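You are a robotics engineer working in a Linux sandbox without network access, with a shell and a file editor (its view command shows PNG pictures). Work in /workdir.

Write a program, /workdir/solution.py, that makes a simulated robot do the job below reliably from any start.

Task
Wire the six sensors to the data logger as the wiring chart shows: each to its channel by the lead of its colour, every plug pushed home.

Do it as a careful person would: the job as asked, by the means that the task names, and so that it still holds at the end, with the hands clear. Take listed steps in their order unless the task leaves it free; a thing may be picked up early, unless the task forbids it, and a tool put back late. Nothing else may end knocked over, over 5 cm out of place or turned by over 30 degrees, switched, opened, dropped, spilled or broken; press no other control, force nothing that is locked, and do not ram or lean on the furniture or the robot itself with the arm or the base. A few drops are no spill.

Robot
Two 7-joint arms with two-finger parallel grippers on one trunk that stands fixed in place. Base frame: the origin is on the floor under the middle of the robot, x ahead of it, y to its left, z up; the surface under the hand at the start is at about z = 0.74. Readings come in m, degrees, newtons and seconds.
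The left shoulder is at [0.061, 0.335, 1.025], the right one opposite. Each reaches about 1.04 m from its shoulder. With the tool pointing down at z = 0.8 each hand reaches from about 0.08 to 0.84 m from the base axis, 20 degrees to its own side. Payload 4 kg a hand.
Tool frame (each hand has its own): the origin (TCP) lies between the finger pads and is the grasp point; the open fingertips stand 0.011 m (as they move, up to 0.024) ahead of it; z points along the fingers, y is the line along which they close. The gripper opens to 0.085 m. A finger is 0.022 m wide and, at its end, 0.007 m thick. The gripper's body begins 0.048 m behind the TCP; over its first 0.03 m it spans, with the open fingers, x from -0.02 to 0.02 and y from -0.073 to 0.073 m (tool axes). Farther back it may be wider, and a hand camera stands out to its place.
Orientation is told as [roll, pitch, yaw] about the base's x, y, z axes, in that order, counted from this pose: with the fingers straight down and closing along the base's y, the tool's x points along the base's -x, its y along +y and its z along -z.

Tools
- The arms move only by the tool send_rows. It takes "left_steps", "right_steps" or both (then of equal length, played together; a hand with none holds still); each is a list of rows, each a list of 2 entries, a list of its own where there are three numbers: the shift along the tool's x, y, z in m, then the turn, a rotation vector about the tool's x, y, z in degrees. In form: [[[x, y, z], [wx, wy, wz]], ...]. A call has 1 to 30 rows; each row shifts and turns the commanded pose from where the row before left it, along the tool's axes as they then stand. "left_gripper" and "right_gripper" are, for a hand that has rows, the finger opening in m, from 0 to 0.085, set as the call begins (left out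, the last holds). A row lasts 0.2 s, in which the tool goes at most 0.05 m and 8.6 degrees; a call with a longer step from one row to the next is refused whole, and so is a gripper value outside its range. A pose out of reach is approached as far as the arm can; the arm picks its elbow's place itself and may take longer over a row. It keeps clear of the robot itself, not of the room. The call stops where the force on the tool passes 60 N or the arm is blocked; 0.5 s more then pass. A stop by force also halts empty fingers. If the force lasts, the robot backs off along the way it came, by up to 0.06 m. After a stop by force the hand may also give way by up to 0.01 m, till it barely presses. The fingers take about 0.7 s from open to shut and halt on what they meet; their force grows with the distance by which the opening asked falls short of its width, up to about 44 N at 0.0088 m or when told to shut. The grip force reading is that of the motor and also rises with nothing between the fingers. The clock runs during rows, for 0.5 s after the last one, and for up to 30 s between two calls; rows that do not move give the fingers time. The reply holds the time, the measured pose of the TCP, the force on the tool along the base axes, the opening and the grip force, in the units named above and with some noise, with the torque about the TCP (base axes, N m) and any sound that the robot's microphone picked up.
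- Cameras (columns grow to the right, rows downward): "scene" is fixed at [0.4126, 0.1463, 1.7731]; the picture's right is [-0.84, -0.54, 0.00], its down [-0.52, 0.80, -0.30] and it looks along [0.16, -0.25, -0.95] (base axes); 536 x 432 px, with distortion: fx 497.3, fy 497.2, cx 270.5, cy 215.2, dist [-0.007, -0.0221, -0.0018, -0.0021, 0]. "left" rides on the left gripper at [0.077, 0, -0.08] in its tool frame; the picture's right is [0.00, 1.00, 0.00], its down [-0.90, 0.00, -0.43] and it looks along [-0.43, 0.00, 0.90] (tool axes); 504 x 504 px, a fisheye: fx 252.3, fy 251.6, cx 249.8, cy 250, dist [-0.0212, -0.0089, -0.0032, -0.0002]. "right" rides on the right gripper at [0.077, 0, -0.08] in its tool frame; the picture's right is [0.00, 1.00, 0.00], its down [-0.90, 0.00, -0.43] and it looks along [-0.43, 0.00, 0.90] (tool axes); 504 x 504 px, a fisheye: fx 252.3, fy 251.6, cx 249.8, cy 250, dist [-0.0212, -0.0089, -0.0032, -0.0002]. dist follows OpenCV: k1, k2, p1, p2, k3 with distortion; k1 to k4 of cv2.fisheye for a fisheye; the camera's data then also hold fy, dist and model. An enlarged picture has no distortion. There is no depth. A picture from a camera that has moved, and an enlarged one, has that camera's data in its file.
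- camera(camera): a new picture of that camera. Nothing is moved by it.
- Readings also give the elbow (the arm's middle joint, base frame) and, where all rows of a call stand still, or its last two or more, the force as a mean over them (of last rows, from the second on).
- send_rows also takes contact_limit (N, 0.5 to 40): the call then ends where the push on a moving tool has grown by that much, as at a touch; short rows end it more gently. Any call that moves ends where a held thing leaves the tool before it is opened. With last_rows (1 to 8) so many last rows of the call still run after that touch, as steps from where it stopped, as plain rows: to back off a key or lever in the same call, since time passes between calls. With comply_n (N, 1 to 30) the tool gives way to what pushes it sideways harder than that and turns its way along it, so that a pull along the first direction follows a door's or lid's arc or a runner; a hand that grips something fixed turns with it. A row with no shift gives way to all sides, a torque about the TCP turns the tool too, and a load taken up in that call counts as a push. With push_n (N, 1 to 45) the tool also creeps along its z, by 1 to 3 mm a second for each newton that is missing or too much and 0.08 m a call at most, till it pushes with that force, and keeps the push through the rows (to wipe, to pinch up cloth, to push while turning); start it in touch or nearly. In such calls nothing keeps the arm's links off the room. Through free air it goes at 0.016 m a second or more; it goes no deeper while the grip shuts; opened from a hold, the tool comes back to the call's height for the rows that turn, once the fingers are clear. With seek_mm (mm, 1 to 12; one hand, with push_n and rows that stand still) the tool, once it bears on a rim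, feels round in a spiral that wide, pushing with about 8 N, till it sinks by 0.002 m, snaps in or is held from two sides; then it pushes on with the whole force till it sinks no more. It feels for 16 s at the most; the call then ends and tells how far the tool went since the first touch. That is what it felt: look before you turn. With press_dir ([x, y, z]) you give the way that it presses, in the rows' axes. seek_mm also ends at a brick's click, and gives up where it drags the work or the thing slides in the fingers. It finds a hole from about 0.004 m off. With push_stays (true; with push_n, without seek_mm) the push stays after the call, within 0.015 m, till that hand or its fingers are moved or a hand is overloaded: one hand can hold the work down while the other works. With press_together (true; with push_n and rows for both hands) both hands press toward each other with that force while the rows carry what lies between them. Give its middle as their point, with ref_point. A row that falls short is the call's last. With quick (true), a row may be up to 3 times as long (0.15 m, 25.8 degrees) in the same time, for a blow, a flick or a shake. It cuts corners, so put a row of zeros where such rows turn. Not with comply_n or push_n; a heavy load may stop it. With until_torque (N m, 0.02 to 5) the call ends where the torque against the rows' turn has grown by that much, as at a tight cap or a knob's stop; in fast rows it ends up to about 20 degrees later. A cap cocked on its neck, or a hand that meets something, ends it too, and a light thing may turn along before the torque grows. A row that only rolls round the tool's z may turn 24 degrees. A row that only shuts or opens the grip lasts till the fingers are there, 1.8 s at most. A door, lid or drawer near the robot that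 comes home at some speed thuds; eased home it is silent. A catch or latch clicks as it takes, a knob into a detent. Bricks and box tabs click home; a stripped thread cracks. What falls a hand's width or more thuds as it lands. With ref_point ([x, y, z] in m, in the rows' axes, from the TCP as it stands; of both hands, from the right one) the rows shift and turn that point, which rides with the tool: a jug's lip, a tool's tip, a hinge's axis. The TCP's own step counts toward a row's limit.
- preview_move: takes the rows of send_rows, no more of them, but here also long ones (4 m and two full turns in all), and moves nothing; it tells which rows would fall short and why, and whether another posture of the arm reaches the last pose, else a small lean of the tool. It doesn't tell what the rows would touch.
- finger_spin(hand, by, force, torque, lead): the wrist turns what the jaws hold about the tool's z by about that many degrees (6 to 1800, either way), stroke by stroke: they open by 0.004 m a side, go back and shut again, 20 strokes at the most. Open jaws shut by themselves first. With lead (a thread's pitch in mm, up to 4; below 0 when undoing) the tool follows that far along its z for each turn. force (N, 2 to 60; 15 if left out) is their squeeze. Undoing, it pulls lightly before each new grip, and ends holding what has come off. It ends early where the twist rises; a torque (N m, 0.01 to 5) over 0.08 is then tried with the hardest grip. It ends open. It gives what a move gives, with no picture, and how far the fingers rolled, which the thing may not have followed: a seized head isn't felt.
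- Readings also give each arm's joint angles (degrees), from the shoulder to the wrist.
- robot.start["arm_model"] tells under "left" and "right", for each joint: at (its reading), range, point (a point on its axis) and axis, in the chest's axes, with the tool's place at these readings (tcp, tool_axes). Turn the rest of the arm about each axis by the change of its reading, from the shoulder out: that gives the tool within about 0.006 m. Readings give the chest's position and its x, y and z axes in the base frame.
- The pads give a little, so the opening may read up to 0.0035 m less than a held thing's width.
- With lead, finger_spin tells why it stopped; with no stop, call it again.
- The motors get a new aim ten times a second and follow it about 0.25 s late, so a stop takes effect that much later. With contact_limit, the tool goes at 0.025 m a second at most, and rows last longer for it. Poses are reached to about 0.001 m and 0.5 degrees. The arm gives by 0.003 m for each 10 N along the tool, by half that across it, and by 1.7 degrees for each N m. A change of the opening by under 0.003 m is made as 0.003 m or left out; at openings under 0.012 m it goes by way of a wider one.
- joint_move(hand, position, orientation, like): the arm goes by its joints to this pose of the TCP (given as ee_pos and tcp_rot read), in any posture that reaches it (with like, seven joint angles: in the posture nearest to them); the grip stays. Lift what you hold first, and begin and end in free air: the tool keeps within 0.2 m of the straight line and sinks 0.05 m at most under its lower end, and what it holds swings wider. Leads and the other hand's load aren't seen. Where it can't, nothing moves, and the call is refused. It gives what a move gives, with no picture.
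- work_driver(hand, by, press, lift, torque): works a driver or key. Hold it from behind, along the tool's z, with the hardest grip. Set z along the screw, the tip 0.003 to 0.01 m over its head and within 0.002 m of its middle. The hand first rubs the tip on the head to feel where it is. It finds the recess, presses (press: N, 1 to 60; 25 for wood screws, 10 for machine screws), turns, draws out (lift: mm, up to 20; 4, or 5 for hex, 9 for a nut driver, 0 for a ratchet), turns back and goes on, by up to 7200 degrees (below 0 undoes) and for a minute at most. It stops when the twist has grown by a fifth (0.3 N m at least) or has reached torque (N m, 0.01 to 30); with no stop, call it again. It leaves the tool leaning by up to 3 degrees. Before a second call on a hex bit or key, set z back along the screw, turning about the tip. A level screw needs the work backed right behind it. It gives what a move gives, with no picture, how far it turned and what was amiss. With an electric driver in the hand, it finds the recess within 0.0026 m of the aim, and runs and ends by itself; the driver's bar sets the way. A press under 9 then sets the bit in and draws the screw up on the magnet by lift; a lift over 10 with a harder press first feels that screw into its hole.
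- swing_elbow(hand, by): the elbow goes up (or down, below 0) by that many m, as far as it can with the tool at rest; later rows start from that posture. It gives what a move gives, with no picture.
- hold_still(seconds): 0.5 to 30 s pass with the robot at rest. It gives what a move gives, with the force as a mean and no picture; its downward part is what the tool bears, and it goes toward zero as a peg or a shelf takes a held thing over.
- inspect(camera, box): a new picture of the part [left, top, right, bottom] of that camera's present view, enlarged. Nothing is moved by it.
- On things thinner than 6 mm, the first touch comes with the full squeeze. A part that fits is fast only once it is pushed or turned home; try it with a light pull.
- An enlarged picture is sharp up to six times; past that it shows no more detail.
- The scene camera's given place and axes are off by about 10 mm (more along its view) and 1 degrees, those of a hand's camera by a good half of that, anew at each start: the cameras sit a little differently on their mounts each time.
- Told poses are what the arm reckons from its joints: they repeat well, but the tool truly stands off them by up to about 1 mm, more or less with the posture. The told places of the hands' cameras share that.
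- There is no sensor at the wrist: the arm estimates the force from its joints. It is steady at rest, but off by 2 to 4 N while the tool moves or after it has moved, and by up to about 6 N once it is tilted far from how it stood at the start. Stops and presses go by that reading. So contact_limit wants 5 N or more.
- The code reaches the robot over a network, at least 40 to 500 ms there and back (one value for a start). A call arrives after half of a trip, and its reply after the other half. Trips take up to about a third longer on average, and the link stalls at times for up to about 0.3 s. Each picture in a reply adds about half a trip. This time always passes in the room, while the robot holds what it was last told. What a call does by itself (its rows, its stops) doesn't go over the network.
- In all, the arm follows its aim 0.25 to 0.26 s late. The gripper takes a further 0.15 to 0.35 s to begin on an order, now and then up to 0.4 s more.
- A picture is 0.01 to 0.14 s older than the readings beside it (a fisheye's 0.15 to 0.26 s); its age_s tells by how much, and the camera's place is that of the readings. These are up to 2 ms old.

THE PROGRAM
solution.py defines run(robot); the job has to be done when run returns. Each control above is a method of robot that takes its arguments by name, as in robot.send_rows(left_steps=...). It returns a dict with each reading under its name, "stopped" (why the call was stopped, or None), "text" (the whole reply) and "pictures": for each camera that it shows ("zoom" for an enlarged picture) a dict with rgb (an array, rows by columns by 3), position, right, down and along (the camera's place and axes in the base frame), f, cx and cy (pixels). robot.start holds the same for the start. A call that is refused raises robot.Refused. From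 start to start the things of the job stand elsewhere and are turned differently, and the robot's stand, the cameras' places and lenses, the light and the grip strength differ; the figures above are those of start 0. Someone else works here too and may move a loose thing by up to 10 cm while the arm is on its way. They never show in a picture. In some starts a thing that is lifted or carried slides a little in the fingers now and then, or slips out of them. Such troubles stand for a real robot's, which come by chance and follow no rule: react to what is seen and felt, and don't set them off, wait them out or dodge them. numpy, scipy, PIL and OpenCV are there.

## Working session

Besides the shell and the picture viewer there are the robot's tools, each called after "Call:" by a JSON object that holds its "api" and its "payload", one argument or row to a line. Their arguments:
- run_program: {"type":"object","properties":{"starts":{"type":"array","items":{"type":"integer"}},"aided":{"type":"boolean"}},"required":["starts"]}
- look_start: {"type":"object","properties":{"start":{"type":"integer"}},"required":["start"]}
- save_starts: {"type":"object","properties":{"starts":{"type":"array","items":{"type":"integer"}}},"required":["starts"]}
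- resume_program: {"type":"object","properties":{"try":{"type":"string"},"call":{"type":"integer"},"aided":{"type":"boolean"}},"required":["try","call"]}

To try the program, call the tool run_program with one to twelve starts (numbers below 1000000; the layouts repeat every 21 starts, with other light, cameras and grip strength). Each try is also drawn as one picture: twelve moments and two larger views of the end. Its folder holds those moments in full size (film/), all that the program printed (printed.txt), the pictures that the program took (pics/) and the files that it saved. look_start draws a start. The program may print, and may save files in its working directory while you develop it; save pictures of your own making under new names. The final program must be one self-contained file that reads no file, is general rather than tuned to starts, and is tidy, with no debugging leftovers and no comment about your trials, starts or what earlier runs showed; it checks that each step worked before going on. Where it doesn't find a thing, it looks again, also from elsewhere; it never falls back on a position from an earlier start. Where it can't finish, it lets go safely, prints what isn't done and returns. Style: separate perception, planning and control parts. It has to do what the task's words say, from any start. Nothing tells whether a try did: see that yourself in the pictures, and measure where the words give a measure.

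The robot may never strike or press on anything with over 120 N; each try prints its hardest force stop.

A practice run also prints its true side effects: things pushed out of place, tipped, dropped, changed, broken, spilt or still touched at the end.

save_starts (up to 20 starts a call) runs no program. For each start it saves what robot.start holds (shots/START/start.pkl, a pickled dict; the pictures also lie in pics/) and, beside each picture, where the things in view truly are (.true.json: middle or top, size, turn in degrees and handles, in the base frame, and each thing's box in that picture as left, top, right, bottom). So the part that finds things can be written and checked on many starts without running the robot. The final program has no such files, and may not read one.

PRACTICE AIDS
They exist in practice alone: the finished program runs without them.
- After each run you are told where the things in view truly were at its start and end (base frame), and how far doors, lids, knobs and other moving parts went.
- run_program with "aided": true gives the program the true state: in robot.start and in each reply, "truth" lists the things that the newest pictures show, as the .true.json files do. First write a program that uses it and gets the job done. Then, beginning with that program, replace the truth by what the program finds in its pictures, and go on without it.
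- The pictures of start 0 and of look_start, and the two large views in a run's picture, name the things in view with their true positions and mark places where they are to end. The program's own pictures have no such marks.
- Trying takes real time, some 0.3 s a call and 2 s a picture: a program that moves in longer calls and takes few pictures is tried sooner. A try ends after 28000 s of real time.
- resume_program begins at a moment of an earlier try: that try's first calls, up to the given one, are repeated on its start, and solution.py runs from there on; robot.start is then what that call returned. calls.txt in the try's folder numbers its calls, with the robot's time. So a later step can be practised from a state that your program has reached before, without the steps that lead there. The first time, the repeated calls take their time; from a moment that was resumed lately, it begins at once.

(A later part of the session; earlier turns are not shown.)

```bash
cd /workdir && ls && wc -l parts/*.py solution.py && cat dev/build.py && cat dev/wrap.py && cat dev/opt.py && cat dev/brief.py
```

```text
dev
parts
pics
runs
shots
solution.py
start0
tmp
   184 parts/00_head.py
   204 parts/10_sockets.py
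   123 parts/20_chart.py
   214 parts/30_table.py
    99 parts/35_held.py
   416 parts/40_planning.py
   156 parts/50_control.py
   336 parts/60_job.py
  1831 solution.py
  3563 total
import sys,glob,pickle,base64
# usage: build.py [resume:runs/X/stepNN.pkl] [extra files appended]
args=sys.argv[1:]; res=None
if args and args[0].startswith('resume:'): res=args.pop(0)[7:]
src=''.join(open(f).read() for f in sorted(glob.glob('/workdir/parts/*.py')))
open('/workdir/dev/sol.py','w').write(src)
if res:
    st=pickle.load(open(res,'rb'))[0]; print('resume at call',st['n'])
    src+='\nRESUME=%r\n'%base64.b64encode(pickle.dumps(st))
for a in args: src+='\n'+open(a).read()
open('/workdir/solution.py','w').write(src.rstrip('\n')+'\n')
compile(src,'solution.py','exec')

# ======== DEV ONLY ========
import pickle,json,time,copy,traceback,base64
_real_run=run
def _f(v):
    if isinstance(v,Pose): return 'P(%s y%.0f p%.0f)'%(_f(v.position),v.yaw,v.pitch)
    if isinstance(v,np.ndarray): return '['+' '.join('%.1f'%(x*1000) for x in v.ravel()[:6])+']'
    if isinstance(v,Plug): return '%s%s h%.0f s%.2f'%(v.colour,_f(v.position[:2]),v.heading,v.score)
    if isinstance(v,Socket): return '%s-%s'%(v.colour,v.kind)
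    if isinstance(v,Errand): return 'E(%s->%s)'%(_f(v.plug),_f(v.socket) if v.socket else 'x-park '+''.join(c[0] for c in v.gives_way_to))
    if isinstance(v,Grasp): return 'G(b%.0f %s)'%(v.behind*1000,_f(v.pose))
    if isinstance(v,Move): return 'M(%s %s %s)'%(v.hand,_f(v.grasp),' '.join(_f(p) for p in v.waypoints[-3:]))
    if isinstance(v,Hold): return 'H(%s p%.1f)'%(_f(v.centre),v.pitch)
    if isinstance(v,Lead): return 'L(%s under %s)'%(v.colour,sorted(v.under))
    if isinstance(v,(float,np.floating)): return '%.4f'%v
    if isinstance(v,(list,tuple)): return '('+', '.join(_f(x) for x in v[:6])+')'
    if isinstance(v,(Job,Arms,Row,TableMap,View,Reach)): return '.'
    return str(v)[:60]
def run(robot):
    log=open('log.txt','w'); S=dict(n=0,t=0,depth=0,step=0,truth=None,views=[]); G=globals()
    def P(*x): print('%4d %5.0f'%(S['n'],S['t']),' '*S['depth'],*x,file=log,flush=True)
    class R:
        Refused=robot.Refused; start=robot.start
        def __getattr__(s,name):
            def call(**k):
                S['n']+=1
                try: r=getattr(robot,name)(**k)
                except robot.Refused as e: P('REFUSED',name,e); raise
                S['t']=r.get('time_s',S['t'])
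                if name=='preview_move' and 'fall short' in r['text']: P('preview:',r['text'][:200].replace('\n',' '))
                if name=='send_rows':
                    hs=[h for h in HANDS if h+'_steps' in k]
                    if r['stopped'] or r.get('heard') or S.get('verbose'): P('>',*[(h[0],_f(np.array(r[h+'_ee_pos'])),r[h+'_force'],r[h+'_opening']) for h in hs],str(r['stopped'])[:70],r.get('heard'))
                return r
            return call
    def spy(owner,name,verbose=False):
        fn=G[name] if owner is None else getattr(owner,name)
        def w(*a,**k):
            old=S.get('verbose'); S['verbose']=old or verbose; S['depth']+=1
            try: r=fn(*a,**k)
            finally: S['depth']-=1; S['verbose']=old
            P(name,*[x for x in map(_f,a) if x!='.'],'=>',_f(r)); return r
        if owner is None: G[name]=w
        else: setattr(owner,name,w)
    for n in ('survey','learn_wiring','take','plug_in','put_down','choose_move','gap_at','press_home','check_sockets'): spy(Job,n)
    for n in ('lower','let_go','limber_up'): spy(Arms,n)
    for n in ('push','shut'): spy(Arms,n,True)
    for n in ('choose_errand','fit_hold','fit_seat'): spy(None,n)
    spy(TableMap,'offset_of')
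    fr=fit_ring
    def fit_ring2(view,kind,centre,*a,**k):
        r=fr(view,kind,centre,*a,**k)
        if S['step']: P('ring',_f(r[0]-centre),'%.2f'%r[2])
        return r
    G['fit_ring']=fit_ring2
    go=Arms.go
    def go2(self,paths,**k):
        r=go(self,paths,**k)
        if not r: P('GO FAILED',*[(h,_f(p[-1]),_f(self.pose(h)),self.reading[h+'_joint angles']) for h,p in paths.items()])
        return r
    Arms.go=go2
    look=Arms.look
    def look2(self,hand,points):
        v=look(self,hand,points); S['views'].append(dict(n=S['n'],hand=hand,pose=vars(self.pose(hand)),pic={k:x for k,x in v.picture.items()})); return v
    Arms.look=look2
    il=Arms.is_limber
    def il2(self,hand):
        P('joints',hand,[round(a) for a in self.reading[hand+'_joint angles']]); return il(self,hand)
    Arms.is_limber=il2
    def state(job):
        r=job.row
        return dict(n=S['n'],row=r and dict(sockets=[vars(s).copy() for s in r.sockets],centre=r.centre,heading=r.heading,table_depth=r.table_depth),err=job.arms.mount_error,
            steps=job.steps,failed=list(job.failed_grasps),reach=vars(job.reach),lens={h:dict(p,rgb=p['rgb'].shape) for h,p in job.arms.lens.items()},yaw={h:p.yaw for h,p in job.arms.aim.items()})
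    def saving(name):
        fn=getattr(Job,name)
        def w(job):
            st=state(job); S['step']+=1; S['views']=[]
            P('==== step',S['step'],name,''.join(s.colour[0].upper() if s.filled else '.' for s in job.row.sockets),_f(job.row.centre) if S['step']==1 else '')
            try: return fn(job)
            finally: pickle.dump((st,S['views']),open('step%02d.pkl'%S['step'],'wb'))
        setattr(Job,name,w)
    saving('take_step'); saving('check_sockets')
    rb=R()
    if 'RESUME' in G:
        st=pickle.loads(base64.b64decode(RESUME))
        rb.start=dict(robot.start,pictures={h:dict(p,rgb=np.zeros(p['rgb'],np.uint8)) for h,p in st['lens'].items()})
        def survey(job):
            job.row=Row([Socket(**s) for s in st['row']['sockets']],st['row']['centre'],st['row']['heading'],st['row']['table_depth'])
            job.arms.mount_error=st['err']; job.steps=st.get('steps',0); job.failed_grasps=st['failed']; return True
        Job.survey=survey; Job.learn_wiring=lambda job:True; lu=Job.limber_up
        Job.limber_up=lambda job:job.row and lu(job)
        S['n']=st['n']
    if G.get('STEP_LIMIT'):
        G['MOST_STEPS']=STEP_LIMIT; Job.check_sockets=lambda job:(setattr(job,'can_go_on',lambda:False),saving('map_table'),job.map_table(),[])[-1]
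    t0=time.time()
    try: _real_run(rb)
    except Exception: P(traceback.format_exc()); raise
    finally: P('real seconds',round(time.time()-t0))
WATCH=True; STEP_LIMIT=8
import sys,re
# one line per step
for run in sys.argv[1:]:
    print('##',run); cur=None; out=[]
    for l in open(f'/workdir/runs/{run}/log.txt'):
        t=l[11:].strip()
        if t.startswith('==== step'):
            cur=[t.split()[2]+' '+t.split()[4]]; out.append(cur)
        elif cur is None: 
            if 'False' in t or 'FAIL' in t or 'REFUSED' in t: print(t[:150])
        elif t.startswith('choose_errand'):
            m=re.search(r'=> E\((\w+)\[(\S+) (\S+)\] h(\S+) s(\S+)->\w+-(park \w*|\w)',t); cur.append('%s(%.0f,%.0f h%s s%s)>%s'%(m[1][0].upper(),float(m[2]),float(m[3]),m[4],m[5][1:],m[6]))
            u=' '.join(c[0].upper()+'<'+''.join(x[0] for x in re.findall(r"'(\w+)'",us)) for c,us in re.findall(r'L\((\w+) under \[([^\]]+)\]',t))
            if u: cur.append('{'+u+'}')
        elif t.startswith('take '):
            m=re.search(r'take (\w).*G\(b(\d+).*=> (\w)',t); cur.append('%s b%s %s'%(m[1],m[2],'ok' if m[3]=='H' else 'FAIL'))
        elif t.startswith('offset_of') and 'None' in t: cur.append('gone')
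        elif t.startswith('plug_in'): cur.append('IN' if t.endswith('True') else 'NOT-IN')
        elif t.startswith('put_down'): cur.append('lay'+re.sub(r'\.\d| \S+\]| p-.*','',t.split('=>')[0].split('P([')[-1]).join('()'))
        elif t.startswith('push') and t.endswith('False'): cur.append('nosnap')
        elif t.startswith('GO FAILED'): cur.append('GOFAIL')
        elif t.startswith('preview'): cur.append('pv'+t.split()[1][0]+''.join(re.findall(r'\d',t.split('joint')[1].split('at its')[0]) if 'joint' in t else []))
        elif t.startswith('limber_up'): cur.append('LIMBER')
        elif t.startswith('gap_at'): cur.append(t.split('=> ')[1][:7] if 'None' in t else '%.1f'%(1000*float(t.split('=> ')[1])))
        elif t.startswith('press_home'): cur.append('PRESS')
        elif t.startswith('>'):
            for k in ('pop','left the tool','thud'):
                if k in t: cur.append(k.upper())
        elif t.startswith('real') or 'Error' in t or 'REFUSED' in t: cur.append(t[:100])
    last=None
    for c in out:
        k=re.sub(r'[-\d.]','',' '.join(c[1:]))
        if len(c)<=3 and k==last: print(c[0].split()[0],end=' ')
        else: print(('\n' if last is not None else '')+' '.join(c),end=' ')
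        last=k
    print()
```

```bash
cd /workdir && cat parts/00_head.py parts/50_control.py
```

```text
"""Wire six sensors to a data logger, as the wiring chart behind it shows.

The program surveys the sockets (which also calibrates the hand cameras), reads
the chart, and then repeats: map the table, choose a move, take a plug, measure
how it sits in the fingers and push it home. It ends by checking every socket.

Parts: geometry, perception, planning, control, and the job that ties them together.
Lengths are in metres and angles in degrees, in the base frame unless said otherwise.
"""
import itertools
from collections import Counter
from dataclasses import dataclass, replace

import cv2
import numpy as np
from scipy import ndimage
from scipy.optimize import least_squares, linear_sum_assignment
from scipy.spatial.transform import Rotation

HANDS = ("left", "right")
SIDE = {"left": 1.0, "right": -1.0}
OTHER = {"left": "right", "right": "left"}
COLOURS = ("red", "orange", "yellow", "green", "blue", "white")

# The bench and its sockets.
TABLE_Z = 0.74
SOCKET_HEIGHT = 0.045
RING_RADIUS = {"channel": 0.0082, "sensor": 0.0103}
HOLE_RADIUS = 0.0033
BRACKET_DEPTH = 0.026

# A plug: places along its axis, from the middle of its coloured body, and radii.
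PIN_TIP = 0.030
COLLAR_FRONT = 0.021
BODY_FRONT = 0.0121
SHOULDER = -0.0117
RELIEF_STEP = -0.0185
PLUG_TAIL = -0.0237
PLUG_RADIUS = 0.007
COLLAR_RADIUS = 0.00635
RELIEF_RADII = (0.003, 0.0037)
CABLE_RADIUS = 0.002
CABLE_LENGTH = 0.43

# The hand, in its tool frame.
FINGERTIP = 0.024
FINGER_HALF_WIDTH = 0.011
FINGER_THICKNESS = 0.007
CAMERA_MOUNT = np.array([0.077, 0.0, -0.08])
CAMERA_AXES = np.array([[0.0, 1.0, 0.0], [-0.902, 0.0, -0.4317], [-0.4317, 0.0, 0.902]]).T


# =============================================================================
# Geometry
# =============================================================================

TOOL_DOWN = np.diag([-1.0, 1.0, -1.0])
UP = np.array([0.0, 0.0, 1.0])


def unit(v):
    v = np.asarray(v, float)
    return v / np.linalg.norm(v, axis=-1, keepdims=True)


def wrap(angle):
    return (angle + 180.0) % 360.0 - 180.0


def direction(heading):
    """The level unit vector of a heading."""
    a = np.radians(heading)
    return np.stack([np.cos(a), np.sin(a), np.zeros_like(a)], axis=-1)


def heading_of(v):
    return float(np.degrees(np.arctan2(v[1], v[0])))


def level_distance(a, b):
    return np.linalg.norm((a - b)[..., :2], axis=-1)


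@dataclass
class Pose:
    """A tool pose. From pointing down it is pitched, rolled about the forward axis, then yawed."""
    position: np.ndarray
    yaw: float = 0.0
    pitch: float = 0.0
    roll: float = 0.0

    def __post_init__(self):
        self.position = np.array(self.position, float)

    @property
    def axes(self):
        return Rotation.from_euler("ZXY", [self.yaw, self.roll, self.pitch], degrees=True).as_matrix() @ TOOL_DOWN

    @classmethod
    def from_axes(cls, position, axes, near_yaw=0.0):
        yaw, roll, pitch = Rotation.from_matrix(axes @ TOOL_DOWN).as_euler("ZXY", degrees=True)
        return cls(position, near_yaw + wrap(yaw - near_yaw), pitch, roll)

    @classmethod
    def placing(cls, tool_point, at, yaw=0.0, pitch=0.0, roll=0.0):
        """The pose that puts a point of the tool at a place."""
        pose = cls(at, yaw, pitch, roll)
        return pose.shifted(-pose.axes @ tool_point)

    def shifted(self, by):
        return replace(self, position=self.position + by)

    def at_height(self, z):
        return self.shifted(UP * (z - self.position[2]))

    def to_base(self, points):
        return np.asarray(points) @ self.axes.T + self.position

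    def to_tool(self, points):
        return (np.asarray(points) - self.position) @ self.axes

    def angle_to(self, other):
        return float(np.linalg.norm([other.yaw - self.yaw, other.pitch - self.pitch, other.roll - self.roll]))

    def towards(self, other, part):
        return Pose(self.position + part * (other.position - self.position),
                    self.yaw + part * (other.yaw - self.yaw),
                    self.pitch + part * (other.pitch - self.pitch),
                    self.roll + part * (other.roll - self.roll))


class View:
    """A picture with its camera, corrected by the mount's error (a shift and a turn in camera axes)."""

    def __init__(self, picture, mount_error=np.zeros(6)):
        self.picture = picture
        self.rgb = picture["rgb"]
        told = np.stack([picture["right"], picture["down"], picture["along"]], axis=1)
        self.position = picture["position"] + told @ mount_error[:3]
        self.axes = told @ Rotation.from_rotvec(mount_error[3:]).as_matrix()
        self.focal = np.array([picture["f"], picture.get("fy", picture["f"])])
        self.centre = np.array([picture["cx"], picture["cy"]])
        self.fisheye = picture["dist"] if picture.get("model") == "fisheye" else None

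    def project(self, points):
        local = (np.asarray(points) - self.position) @ self.axes
        if self.fisheye is None:
            return local[..., :2] / np.maximum(local[..., 2:], 1e-6) * self.focal + self.centre
        off_axis = np.maximum(np.linalg.norm(local[..., :2], axis=-1, keepdims=True), 1e-9)
        angle = np.arctan2(off_axis, local[..., 2:])
        bent = angle * (1 + sum(k * angle ** (2 * i + 2) for i, k in enumerate(self.fisheye)))
        return local[..., :2] / off_axis * bent * self.focal + self.centre

    def rays(self, pixels):
        """Unit rays through the pixels of an enlarged (undistorted) picture."""
        flat = (np.asarray(pixels, float) - self.centre) / self.focal
        return unit(np.concatenate([flat, np.ones_like(flat[..., :1])], axis=-1) @ self.axes.T)

    def on_plane(self, pixels, point, normal):
        rays = self.rays(pixels)
        return self.position + rays * (np.dot(point - self.position, normal) / (rays @ normal))[..., None]

    def covers(self, points, margin=1.0):
        pixels = self.project(points)
        return np.all((pixels >= margin) & (pixels <= np.array(self.rgb.shape[1::-1]) - 1 - margin), axis=-1)

    def sample(self, points, image=None):
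        """The picture's values (or those of an image laid over it) at a 2-D array of points."""
        return sample(self.rgb.astype(np.float32) if image is None else image, self.project(points))


def sample(image, pixels):
    pixels = np.clip(pixels, -1e4, 1e4).astype(np.float32)
    return cv2.remap(image, pixels[..., 0], pixels[..., 1], cv2.INTER_LINEAR, borderMode=cv2.BORDER_REPLICATE)


def grid(origin, row_axis, rows, column_axis, columns):
    """Points origin + row * row_axis + column * column_axis."""
    return origin + rows[:, None, None] * row_axis + columns[None, :, None] * column_axis


def blur(image, sigma):
    return cv2.GaussianBlur(image, (0, 0), sigma)


# =============================================================================
# Control
# =============================================================================

MAX_ROWS = 30
WIDE_OPEN = 0.085
RELEASE_OPENING = 0.024
TOUCH_FORCE = 8.0
SNAG_FORCE = 12.0
PLUG_WIDTHS = (0.012, 0.0148)
CABLE_WIDTHS = (0.0008, 0.0085)
LIMBER_POSTURE = [-70.0, 35.0, -90.0, 78.0, -145.0, -100.0, -25.0]


class Arms:
    """Both arms: moves along waypoints, the grippers, and the hand cameras."""

    def __init__(self, robot):
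        self.robot = robot
        self.reading = robot.start
        self.lens = {hand: robot.start["pictures"][hand] for hand in HANDS}
        self.mount_error = {hand: np.zeros(6) for hand in HANDS}
        self.aim = {hand: Pose(np.zeros(3)) for hand in HANDS}
        self.aim = {hand: self.pose(hand) for hand in HANDS}
        self.grip = {hand: WIDE_OPEN for hand in HANDS}
        self.heard = Counter()

    def pose(self, hand):
        axes = Rotation.from_euler("xyz", self.reading[hand + "_tcp_rot"], degrees=True).as_matrix() @ TOOL_DOWN
        return Pose.from_axes(self.reading[hand + "_ee_pos"], axes, self.aim[hand].yaw)

    def opening(self, hand):
        return self.reading[hand + "_opening"]

    @staticmethod
    def _steps(start, waypoints, step, turn):
        """The poses, one a row, that lead through the waypoints."""
        poses = [start]
        for goal in waypoints:
            last = poses[-1]
            count = int(np.ceil(max(np.linalg.norm(goal.position - last.position) / step, last.angle_to(goal) / turn)))
            poses += [last.towards(goal, (i + 1) / count) for i in range(count)]
        return poses

    @staticmethod
    def _rows(poses):
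        return [[a.to_tool(b.position).tolist(),
                 Rotation.from_matrix(a.axes.T @ b.axes).as_rotvec(degrees=True).tolist()]
                for a, b in zip(poses, poses[1:])]

    def _tracks(self, paths, step, turn, settle=0):
        tracks = {hand: self._steps(self.aim[hand], path, step, turn) for hand, path in paths.items()}
        length = max(2, max(len(track) for track in tracks.values()) + settle)
        return {hand: track + track[-1:] * (length - len(track)) for hand, track in tracks.items()}

    def can_follow(self, paths):
        """Whether each hand could go through its waypoints."""
        tracks = self._tracks(paths, 0.5, 60.0)
        try:
            reply = self.robot.preview_move(**{hand + "_steps": self._rows(track) for hand, track in tracks.items()})
        except self.robot.Refused:
            return False
        return "fall short" not in reply["text"]

    def move(self, paths, step=0.045, turn=8.0, settle=0, grip=None, **options):
        """Move each hand through its waypoints. Returns whether that ran without a stop."""
        tracks = self._tracks(paths, step, turn, settle)
        if grip is not None:
            self.grip.update({hand: grip for hand in paths})
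            options.update({hand + "_gripper": grip for hand in paths})
        for first in range(0, max(len(track) for track in tracks.values()) - 1, MAX_ROWS):
            pieces = {hand: track[first:first + MAX_ROWS + 1] for hand, track in tracks.items()}
            self.reading = self.robot.send_rows(
                **{hand + "_steps": self._rows(piece) for hand, piece in pieces.items()}, **options)
            self.heard.update(sound for sound in ("snap", "pop") if sound in str(self.reading.get("heard")))
            self.aim.update({hand: piece[-1] for hand, piece in pieces.items()})
            if self.reading["stopped"]:
                self.aim.update({hand: self.pose(hand) for hand in paths})
                return False
        return True

    def go(self, paths, **options):
        """Move through free air and come to rest. Returns whether every hand arrived."""
        for _ in range(2):
            if not self.move(paths, settle=2, **options):
                return False
            self.aim.update({hand: self.pose(hand) for hand in paths})
            paths = {hand: path[-1:] for hand, path in paths.items()
                     if np.linalg.norm(self.aim[hand].position - path[-1].position) > 0.004
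                     or self.aim[hand].angle_to(path[-1]) > 2.5}
            if not paths:
                return True
        return False

    def is_limber(self, hand):
        """Whether an arm has its elbow out and its wrist turned over, which lets the hand turn far to both sides."""
        angles = self.reading[hand + "_joint angles"]
        return angles[1] > 5.0 and -160.0 < angles[2] < 10.0 and angles[4] < -60.0

    def limber_up(self, hand, pose):
        """Go to a pose in free air by the joints, into that posture."""
        orientation = Rotation.from_matrix(pose.axes @ TOOL_DOWN).as_euler("xyz", degrees=True)
        try:
            self.reading = self.robot.joint_move(hand=hand, position=pose.position.tolist(),
                                                 orientation=orientation.tolist(), like=LIMBER_POSTURE)
        except self.robot.Refused:
            return
        self.aim[hand] = self.pose(hand)

    def carry(self, hand, waypoints):
        """Move a held lead. Returns False if it snags or is lost."""
        return self.go({hand: waypoints}, step=0.02, contact_limit=SNAG_FORCE)

    def lower(self, hand, pose):
        """Go down to a pose, or to a touch before it. Returns how far above it the hand ends."""
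        self.move({hand: [pose]}, step=0.004, settle=1, contact_limit=TOUCH_FORCE)
        return self.pose(hand).position[2] - pose.position[2]

    def shut(self, hand):
        self.move({hand: []}, grip=0.0, settle=3)

    def holds(self, hand, widths):
        return widths[0] < self.opening(hand) < widths[1]

    def let_go(self, hand, height):
        """Take the load off the arm, open the fingers and go straight up. If a cable hangs on, go back and work it off."""
        start = self.pose(hand)
        top = start.at_height(max(height, start.position[2]))
        for opening, turn in ((RELEASE_OPENING, 0.0), (0.05, 0.0), (CABLE_OPENING, 40.0), (CABLE_OPENING, -40.0)):
            self.move({hand: [start]}, step=0.005)
            self.move({hand: []}, grip=opening, settle=3)
            if self.carry(hand, [replace(top, yaw=top.yaw + turn)]):
                break

    def push(self, hand, home, inward):
        """Push a held plug toward its home pose, harder and harder until it snaps in. Returns whether it did."""
        snaps = self.heard["snap"]
        for depth in np.linspace(0.002, MOST_PUSH, 5):
            unstopped = self.move({hand: [home.shifted(inward * depth)]}, step=0.002, settle=1)
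            if self.heard["snap"] > snaps or not unstopped:
                break
        return self.heard["snap"] > snaps

    def look(self, hand, points):
        """An enlarged picture by a hand's camera that takes in the points."""
        pose = self.pose(hand)
        right, down, along = (pose.axes @ CAMERA_AXES).T
        lens = dict(self.lens[hand], position=pose.to_base(CAMERA_MOUNT), right=right, down=down, along=along)
        pixels = View(lens, self.mount_error[hand]).project(points).reshape(-1, 2)
        limit = np.array(lens["rgb"].shape[1::-1])
        low, high = np.clip(pixels.min(axis=0), 0, limit), np.clip(pixels.max(axis=0), 0, limit)
        size = np.maximum(high - low, 40)
        low = np.clip((low + high - size) / 2, 0, limit - size)
        box = [int(v) for v in np.round([*low, *(low + size)])]
        return View(self.robot.inspect(camera=hand, box=box)["pictures"]["zoom"], self.mount_error[hand])
```

```bash
cd /workdir && cat parts/60_job.py
```

```text
# =============================================================================
# The job
# =============================================================================

# Looks at the row, for the left hand: (metres left of the logger's middle, distance, yaw, pitch).
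CLOSE_LOOKS = [(0.29, 0.25, 0, -35), (0.26, 0.23, -15, -20), (0.27, 0.22, 40, -25),
               (0.22, 0.28, 0, -3), (0.06, 0.23, -25, -35), (0.04, 0.22, 15, -20)]
MORE_LOOKS = [(0.36, 0.28, 15, -30), (0.18, 0.26, -10, -42), (0.0, 0.28, -10, -28)]
# Looks at the table, for the left hand: (out, left, height).
OVERVIEWS = [(0.15, 0.24, 0.34), (0.10, 0.30, 0.36), (0.13, 0.19, 0.33)]
REST_POSES = {hand: Pose([0.42, SIDE[hand] * 0.5, 1.12], SIDE[hand] * 15.0) for hand in HANDS}
MOST_STEPS = 70
MOST_BLIND_LOOKS = 6
DOUBTFUL_GAP = 0.0028
HOME_GAP = 0.004
SEEN_PLUG = 0.48


class Job:
    def __init__(self, robot):
        self.arms = Arms(robot)
        self.reach = Reach(robot.start)
        self.row = None
        self.row_views = []
        self.steps = 0
        self.blind_looks = 0
        self.tried = []
        self.failed_grasps = []

    # ---- Getting about ----

    def can_visit(self, hand, waypoints):
        idle = aside_pose(OTHER[hand], waypoints + [self.arms.aim[hand]])
        return self.arms.can_follow({hand: waypoints, OTHER[hand]: [idle]})

    def make_room(self, hand, waypoints):
        """Move the other hand away from where this one is going."""
        idle = OTHER[hand]
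        aside = aside_pose(idle, waypoints + [self.arms.aim[hand]])
        return self.arms.go({idle: self.path_to(idle, aside)})

    def path_to(self, hand, pose):
        return [pose] if self.row is None else route(self.row, self.arms.aim[hand], pose)

    def look_from(self, hand, pose, points):
        """An enlarged picture from a pose, with the other hand out of the way. None if the pose is out of reach."""
        path = self.path_to(hand, pose)
        if self.can_visit(hand, path) and self.make_room(hand, path) and self.arms.go({hand: path}):
            return self.arms.look(hand, points)
        return None

    def stand_clear(self):
        """Let go of anything that is held and take both hands up and away."""
        for hand in HANDS:
            if self.arms.grip[hand] == 0.0:
                self.put_down(hand, None)
        self.arms.go({hand: self.path_to(hand, REST_POSES[hand]) for hand in HANDS})

    def limber_up(self):
        """Give both arms the posture in which they can take plugs that lie any way, if they have lost it."""
        stiff = [hand for hand in HANDS if not self.arms.is_limber(hand)]
        if stiff:
            self.stand_clear()
        for hand in stiff:
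            self.arms.limber_up(hand, REST_POSES[hand])

    # ---- Learning the bench ----

    def locate_row(self):
        """The rough place of the logger's middle, from high above the bench."""
        rings = []
        for x, y in ((0.47, -0.05), (0.42, 0.05), (0.52, -0.12)):
            poses = {hand: Pose([x, y + SIDE[hand] * 0.21, 1.0], pitch=-30) for hand in HANDS}
            self.arms.go({hand: [pose] for hand, pose in poses.items()}, grip=WIDE_OPEN)
            for hand, pose in poses.items():
                xs, ys = (x + 0.05, x + 0.35), (pose.position[1] - 0.32, pose.position[1] + 0.32)
                view = self.arms.look(hand, [[a, b, TABLE_Z + SOCKET_HEIGHT] for a in xs for b in ys])
                rings += find_rings(view, xs, ys)
            sensors = np.array([position for kind, position in rings if kind == "sensor"]).reshape(-1, 3)
            if len(sensors) and (np.diff(np.sort(sensors[:, 1])) > 0.04).sum() == len(COLOURS) - 1:
                return np.array([np.median(sensors[:, 0]), (sensors[:, 1].min() + sensors[:, 1].max()) / 2, sensors[0, 2]])
        return None

    def survey(self):
        """Find every socket and calibrate both hand cameras."""
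        middle = self.locate_row()
        if middle is None:
            return False
        sightings, pictures = [], []
        for looks in (CLOSE_LOOKS, MORE_LOOKS):
            for hand in HANDS:
                for left, distance, yaw, pitch in looks:
                    target = middle + [0.0, SIDE[hand] * left, 0.0]
                    frame = [target + [0.0, y * distance, z] for y in (-0.6, 0.6) for z in (-0.04, 0.05)]
                    view = self.look_from(hand, viewing_pose(target, distance, SIDE[hand] * yaw, pitch), frame)
                    if view is not None:
                        pictures.append((hand, view.picture))
                        sightings += sight_rings(hand, view, target[0] + np.array([-0.03, 0.03]),
                                                 target[1] + np.array([-0.25, 0.25]))
                self.arms.go({hand: [aside_pose(hand, [Pose(middle)])]})
            solved = solve_row(sightings)
            if solved:
                self.row, self.arms.mount_error = solved
                self.row_views = [View(picture, self.arms.mount_error[hand]) for hand, picture in pictures]
                return True
        return False

    def learn_wiring(self):
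        """Read the chart and give every socket its colour."""
        hands = sorted(HANDS, key=lambda hand: -SIDE[hand] * self.row.centre[1])
        for out, left, height in ((0.04, 0.0, 0.37), (0.0, 0.04, 0.41), (0.08, -0.04, 0.42)):
            for hand in hands:
                pose = Pose(self.row.point(out, left, height), self.row.heading, -35)
                view = self.look_from(hand, pose, chart_points(self.row, step=0.01))
                chart = view and read_chart(view, self.row)
                if chart and assign_colours(self.row, chart, self.row_views):
                    return True
        return False

    # ---- Looking at the leads ----

    def map_table(self):
        """Map the whole table, each time from other places."""
        row = self.row
        out, left, height = OVERVIEWS[self.steps % len(OVERVIEWS)]
        poses = {hand: Pose(row.point(out, SIDE[hand] * left, height), row.heading) for hand in HANDS}
        self.arms.go({hand: self.path_to(hand, pose) for hand, pose in poses.items()})
        views = [self.arms.look(hand, [row.point(out, SIDE[hand] * left) for out in (0.0, 0.36) for left in lefts])
                 for hand in HANDS for lefts in ((-0.03, 0.29), (0.25, 0.58))]
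        row.table_depth = row.table_depth or find_table_edge(row, views)
        return TableMap(row, views, (0.0, row.table_depth), (-0.6, 0.6), step=0.001)

    def frame_around(self, point, size):
        return [point + a * self.row.inward + b * self.row.leftward for a in (-size, size) for b in (-size, size)]

    def map_around(self, view, point, size):
        out, left = self.row.out(point), self.row.left(point)
        return TableMap(self.row, [view], (out - size, out + size), (left - size, left + size), step=0.0005)

    def look_down_on(self, errand):
        """A close map of a plug's surroundings from straight above, where hanging cables show in their true places."""
        plug = errand.plug
        pose = grasp_pose(self.row, plug.position, plug.heading, PLUG_PITCH)
        middle, size = plug.position - 0.03 * direction(plug.heading), 0.085
        hands = [] if errand.socket is None else [hand for _, hand, _ in wiring_routes(self.row, self.reach, errand, pose)]
        for hand in dict.fromkeys(hands + self.reach.hands_for([pose]) + list(HANDS)):
            for above in poses_to_look_down(self.row, self.reach, hand, plug.position - 0.015 * direction(plug.heading)):
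                view = self.look_from(hand, above, self.frame_around(middle, size))
                if view is not None:
                    return self.map_around(view, middle, size)
        return None

    # ---- Handling a plug ----

    def take(self, hand, plug, grasp):
        """Close the fingers on a plug or its cable and draw it clear. Returns how the plug sits, or None."""
        arms, above = self.arms, grasp.pose.shifted(0.025 * UP)
        if not arms.go({hand: self.path_to(hand, above)}, grip=grasp.opening):
            return None
        view = arms.look(hand, self.frame_around(grasp.point, 0.04))
        offset = self.map_around(view, grasp.point, 0.04).offset_of(plug.colour, grasp.point, grasp.pose.yaw)
        if offset is None:
            return None
        if arms.lower(hand, grasp.pose.shifted(offset - 0.003 * UP)) < 0.008:
            hold = Hold(arms.pose(hand).to_tool(plug.position) * [1.0, 0.0, 1.0], grasp.pose.pitch)
            arms.shut(hand)
            widths = PLUG_WIDTHS if grasp.on_plug else CABLE_WIDTHS
            if (arms.holds(hand, widths) and arms.carry(hand, [arms.aim[hand].shifted(0.005 * UP), grasp.drawn_back])
                    and arms.holds(hand, widths)):
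                return hold
        arms.let_go(hand, self.row.table_z + TRAVEL_HEIGHT)
        return None

    def plug_in(self, hand, waypoints, socket, hold):
        """Carry the held plug by waypoints to a socket, measure how it sits and push it home. Returns whether it is in."""
        arms, row = self.arms, self.row
        path = waypoints + route(row, waypoints[-1], seat_pose(row, socket, hold, -STANDOFF))
        for _ in range(2):
            if not arms.carry(hand, path) or not arms.holds(hand, PLUG_WIDTHS):
                return False
            pose = arms.pose(hand)
            view = arms.look(hand, pose.to_base([hold.point(along) + [0.0, y, 0.0]
                                                 for along in (-0.032, 0.065) for y in (-0.02, 0.02)]))
            seen, score = fit_hold(view, pose, hold)
            hold = seen if score > SEEN_PLUG else hold
            if not is_firm(hold):
                return False
            ring, _, support = fit_ring(view, socket.kind, socket.position, row.inward)
            home = seat_pose(row, socket, hold).shifted((ring - socket.position) * (support > 0.45))
            if not arms.carry(hand, [home.shifted(-0.02 * row.inward)]):
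                return False
            arms.move({hand: [home.shifted(-(PIN_TIP - COLLAR_FRONT + 0.003) * row.inward)]}, step=0.005)
            if arms.push(hand, home, row.inward):
                arms.let_go(hand, row.table_z + TRAVEL_HEIGHT + 0.02)
                return True
            path = [home.shifted(-STANDOFF * row.inward)]
            arms.move({hand: path}, step=0.004)
        return False

    def put_down(self, hand, waypoints):
        """Lay the held lead down along a landing's waypoints, or else below the hand, and let go."""
        arms, row = self.arms, self.row
        if arms.opening(hand) > CABLE_WIDTHS[0]:
            if waypoints is None or not arms.carry(hand, self.path_to(hand, waypoints[0])):
                here = arms.aim[hand]
                waypoints = [grasp_pose(row, here.at_height(row.table_z + PLUG_RADIUS).position, here.yaw, here.pitch)]
            arms.lower(hand, waypoints[-1])
        arms.let_go(hand, row.table_z + TRAVEL_HEIGHT)

    def choose_move(self, table, close, errand):
        """The best move for an errand that the arm can make, with the other hand out of its way. None if there is none."""
        row, plug = self.row, errand.plug
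        crowded = itertools.islice(grasps_along(row, close, plug), 2)
        grasps = (grasp for grasp in itertools.chain(free_grasps(row, close, plug), crowded)
                  if sum(level_distance(grasp.point, point) < 0.004 for point in self.failed_grasps) < 1 + grasp.on_plug)
        for move in itertools.islice(possible_moves(row, self.reach, table, errand, grasps), 18):
            onward = (move.waypoints + route(row, move.waypoints[-1], seat_pose(row, errand.socket, usual_hold(row), MOST_PUSH))
                      if move.wires else route(row, move.grasp.drawn_back, move.waypoints[0]) + move.waypoints)
            path = self.path_to(move.hand, move.grasp.pose) + onward
            if self.can_visit(move.hand, path) and self.make_room(move.hand, path):
                return move
        return None

    def run_errand(self, table, errand):
        """Wire the errand's plug, or else lay it where the errand needs it. Returns whether it is wired."""
        close = self.look_down_on(errand)
        if close is None:
            return False
        errand = replace(errand, plug=close.find_again(errand.plug))
        move = self.choose_move(table, close, errand)
        if move is None:
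            return False
        hand, grasp = move.hand, move.grasp
        hold = self.take(hand, errand.plug, grasp)
        if hold is None:
            self.failed_grasps.append(grasp.point)
            return False
        if move.wires:
            if self.plug_in(hand, move.waypoints, errand.socket, hold):
                return True
            move = landing(self.row, self.reach, table, errand, hand, grasp, self.arms.aim[hand].position)
        self.put_down(hand, move and move.waypoints)
        return False

    # ---- Checking ----

    def gap_at(self, socket):
        """How far a socket's plug is from home, or None if no plug is seen in it."""
        seat = self.row.seat(socket)
        for yaw, pitch in ((0.0, -5.0), (20.0, -15.0), (-20.0, -15.0)):
            pose = viewing_pose(seat, 0.24, self.row.heading + yaw, pitch)
            for hand in self.reach.hands_for([pose])[:1]:
                view = self.look_from(hand, pose, self.frame_around(seat, 0.04))
                gap, score = (None, 0.0) if view is None else fit_seat(view, self.row, socket)
                if score > SEEN_PLUG:
                    return gap
        return None

    def press_home(self, socket, gap):
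        """Take a plug that stands out of its socket by its body and push it again."""
        arms, row = self.arms, self.row
        home = seat_pose(row, socket, usual_hold(row)).shifted(-0.003 * row.inward)
        pose = home.shifted(-gap * row.inward)
        for hand in self.reach.hands_for([home.shifted(MOST_PUSH * row.inward)])[:1]:
            path = self.path_to(hand, pose.shifted(0.025 * UP))
            if self.make_room(hand, path) and arms.go({hand: path}, grip=RELEASE_OPENING):
                if arms.lower(hand, pose) < 0.003:
                    arms.shut(hand)
                    if arms.holds(hand, PLUG_WIDTHS):
                        arms.push(hand, home, row.inward)
                arms.let_go(hand, row.table_z + TRAVEL_HEIGHT + 0.02)

    def check_sockets(self):
        """Look at every socket that should hold a plug, and push in those that stand out. Returns the ones that still do."""
        self.arms.heard["pop"] = 0
        proud = []
        for socket in [socket for socket in self.row.sockets if socket.filled]:
            gap = self.gap_at(socket)
            if gap is not None and gap > DOUBTFUL_GAP:
                self.press_home(socket, gap)
                gap = self.gap_at(socket)
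            socket.filled = gap is not None
            if socket.filled and gap > HOME_GAP:
                proud.append(socket)
        return proud

    # ---- The whole job ----

    def open_colours(self):
        return [colour for colour in COLOURS if not all(socket.filled for socket in self.row.of_colour(colour))]

    def can_go_on(self):
        return self.open_colours() and self.steps < MOST_STEPS and self.blind_looks < MOST_BLIND_LOOKS

    def take_step(self):
        """Map the table and get on with one plug."""
        self.limber_up()
        table = self.map_table()
        self.steps += 1
        leads = [lead for lead in map(table.find_lead, self.open_colours()) if lead is not None]
        self.blind_looks = 0 if leads else self.blind_looks + 1
        if leads:
            errand = choose_errand(self.row, self.reach, table, leads, self.tried)
            if self.run_errand(table, errand):
                errand.socket.filled = True
            else:
                self.tried.append(errand)

    def work(self):
        """Do the job. Returns what isn't done, in words."""
        self.limber_up()
        if not self.survey():
            return ["the sockets weren't found, so nothing is wired"]
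        if not self.learn_wiring():
            return ["the chart couldn't be read, so nothing is wired"]
        proud = []
        for _ in range(4):
            while self.can_go_on() and not self.arms.heard["pop"]:
                self.take_step()
            proud = self.check_sockets()
            if not self.can_go_on():
                break
        return ([f"the {s.colour} lead isn't in its {s.kind} socket" for s in self.row.sockets if not s.filled]
                + [f"the {s.colour} plug isn't fully home in its {s.kind} socket" for s in proud])


def run(robot):
    job = Job(robot)
    try:
        left_to_do = job.work()
    except robot.Refused as refusal:
        left_to_do = [f"the work ended early, as the robot refused a call ({refusal})"]
    job.stand_clear()
    print("Not done: " + "; ".join(left_to_do) if left_to_do else "All six sensors are wired, with every plug home.")
```

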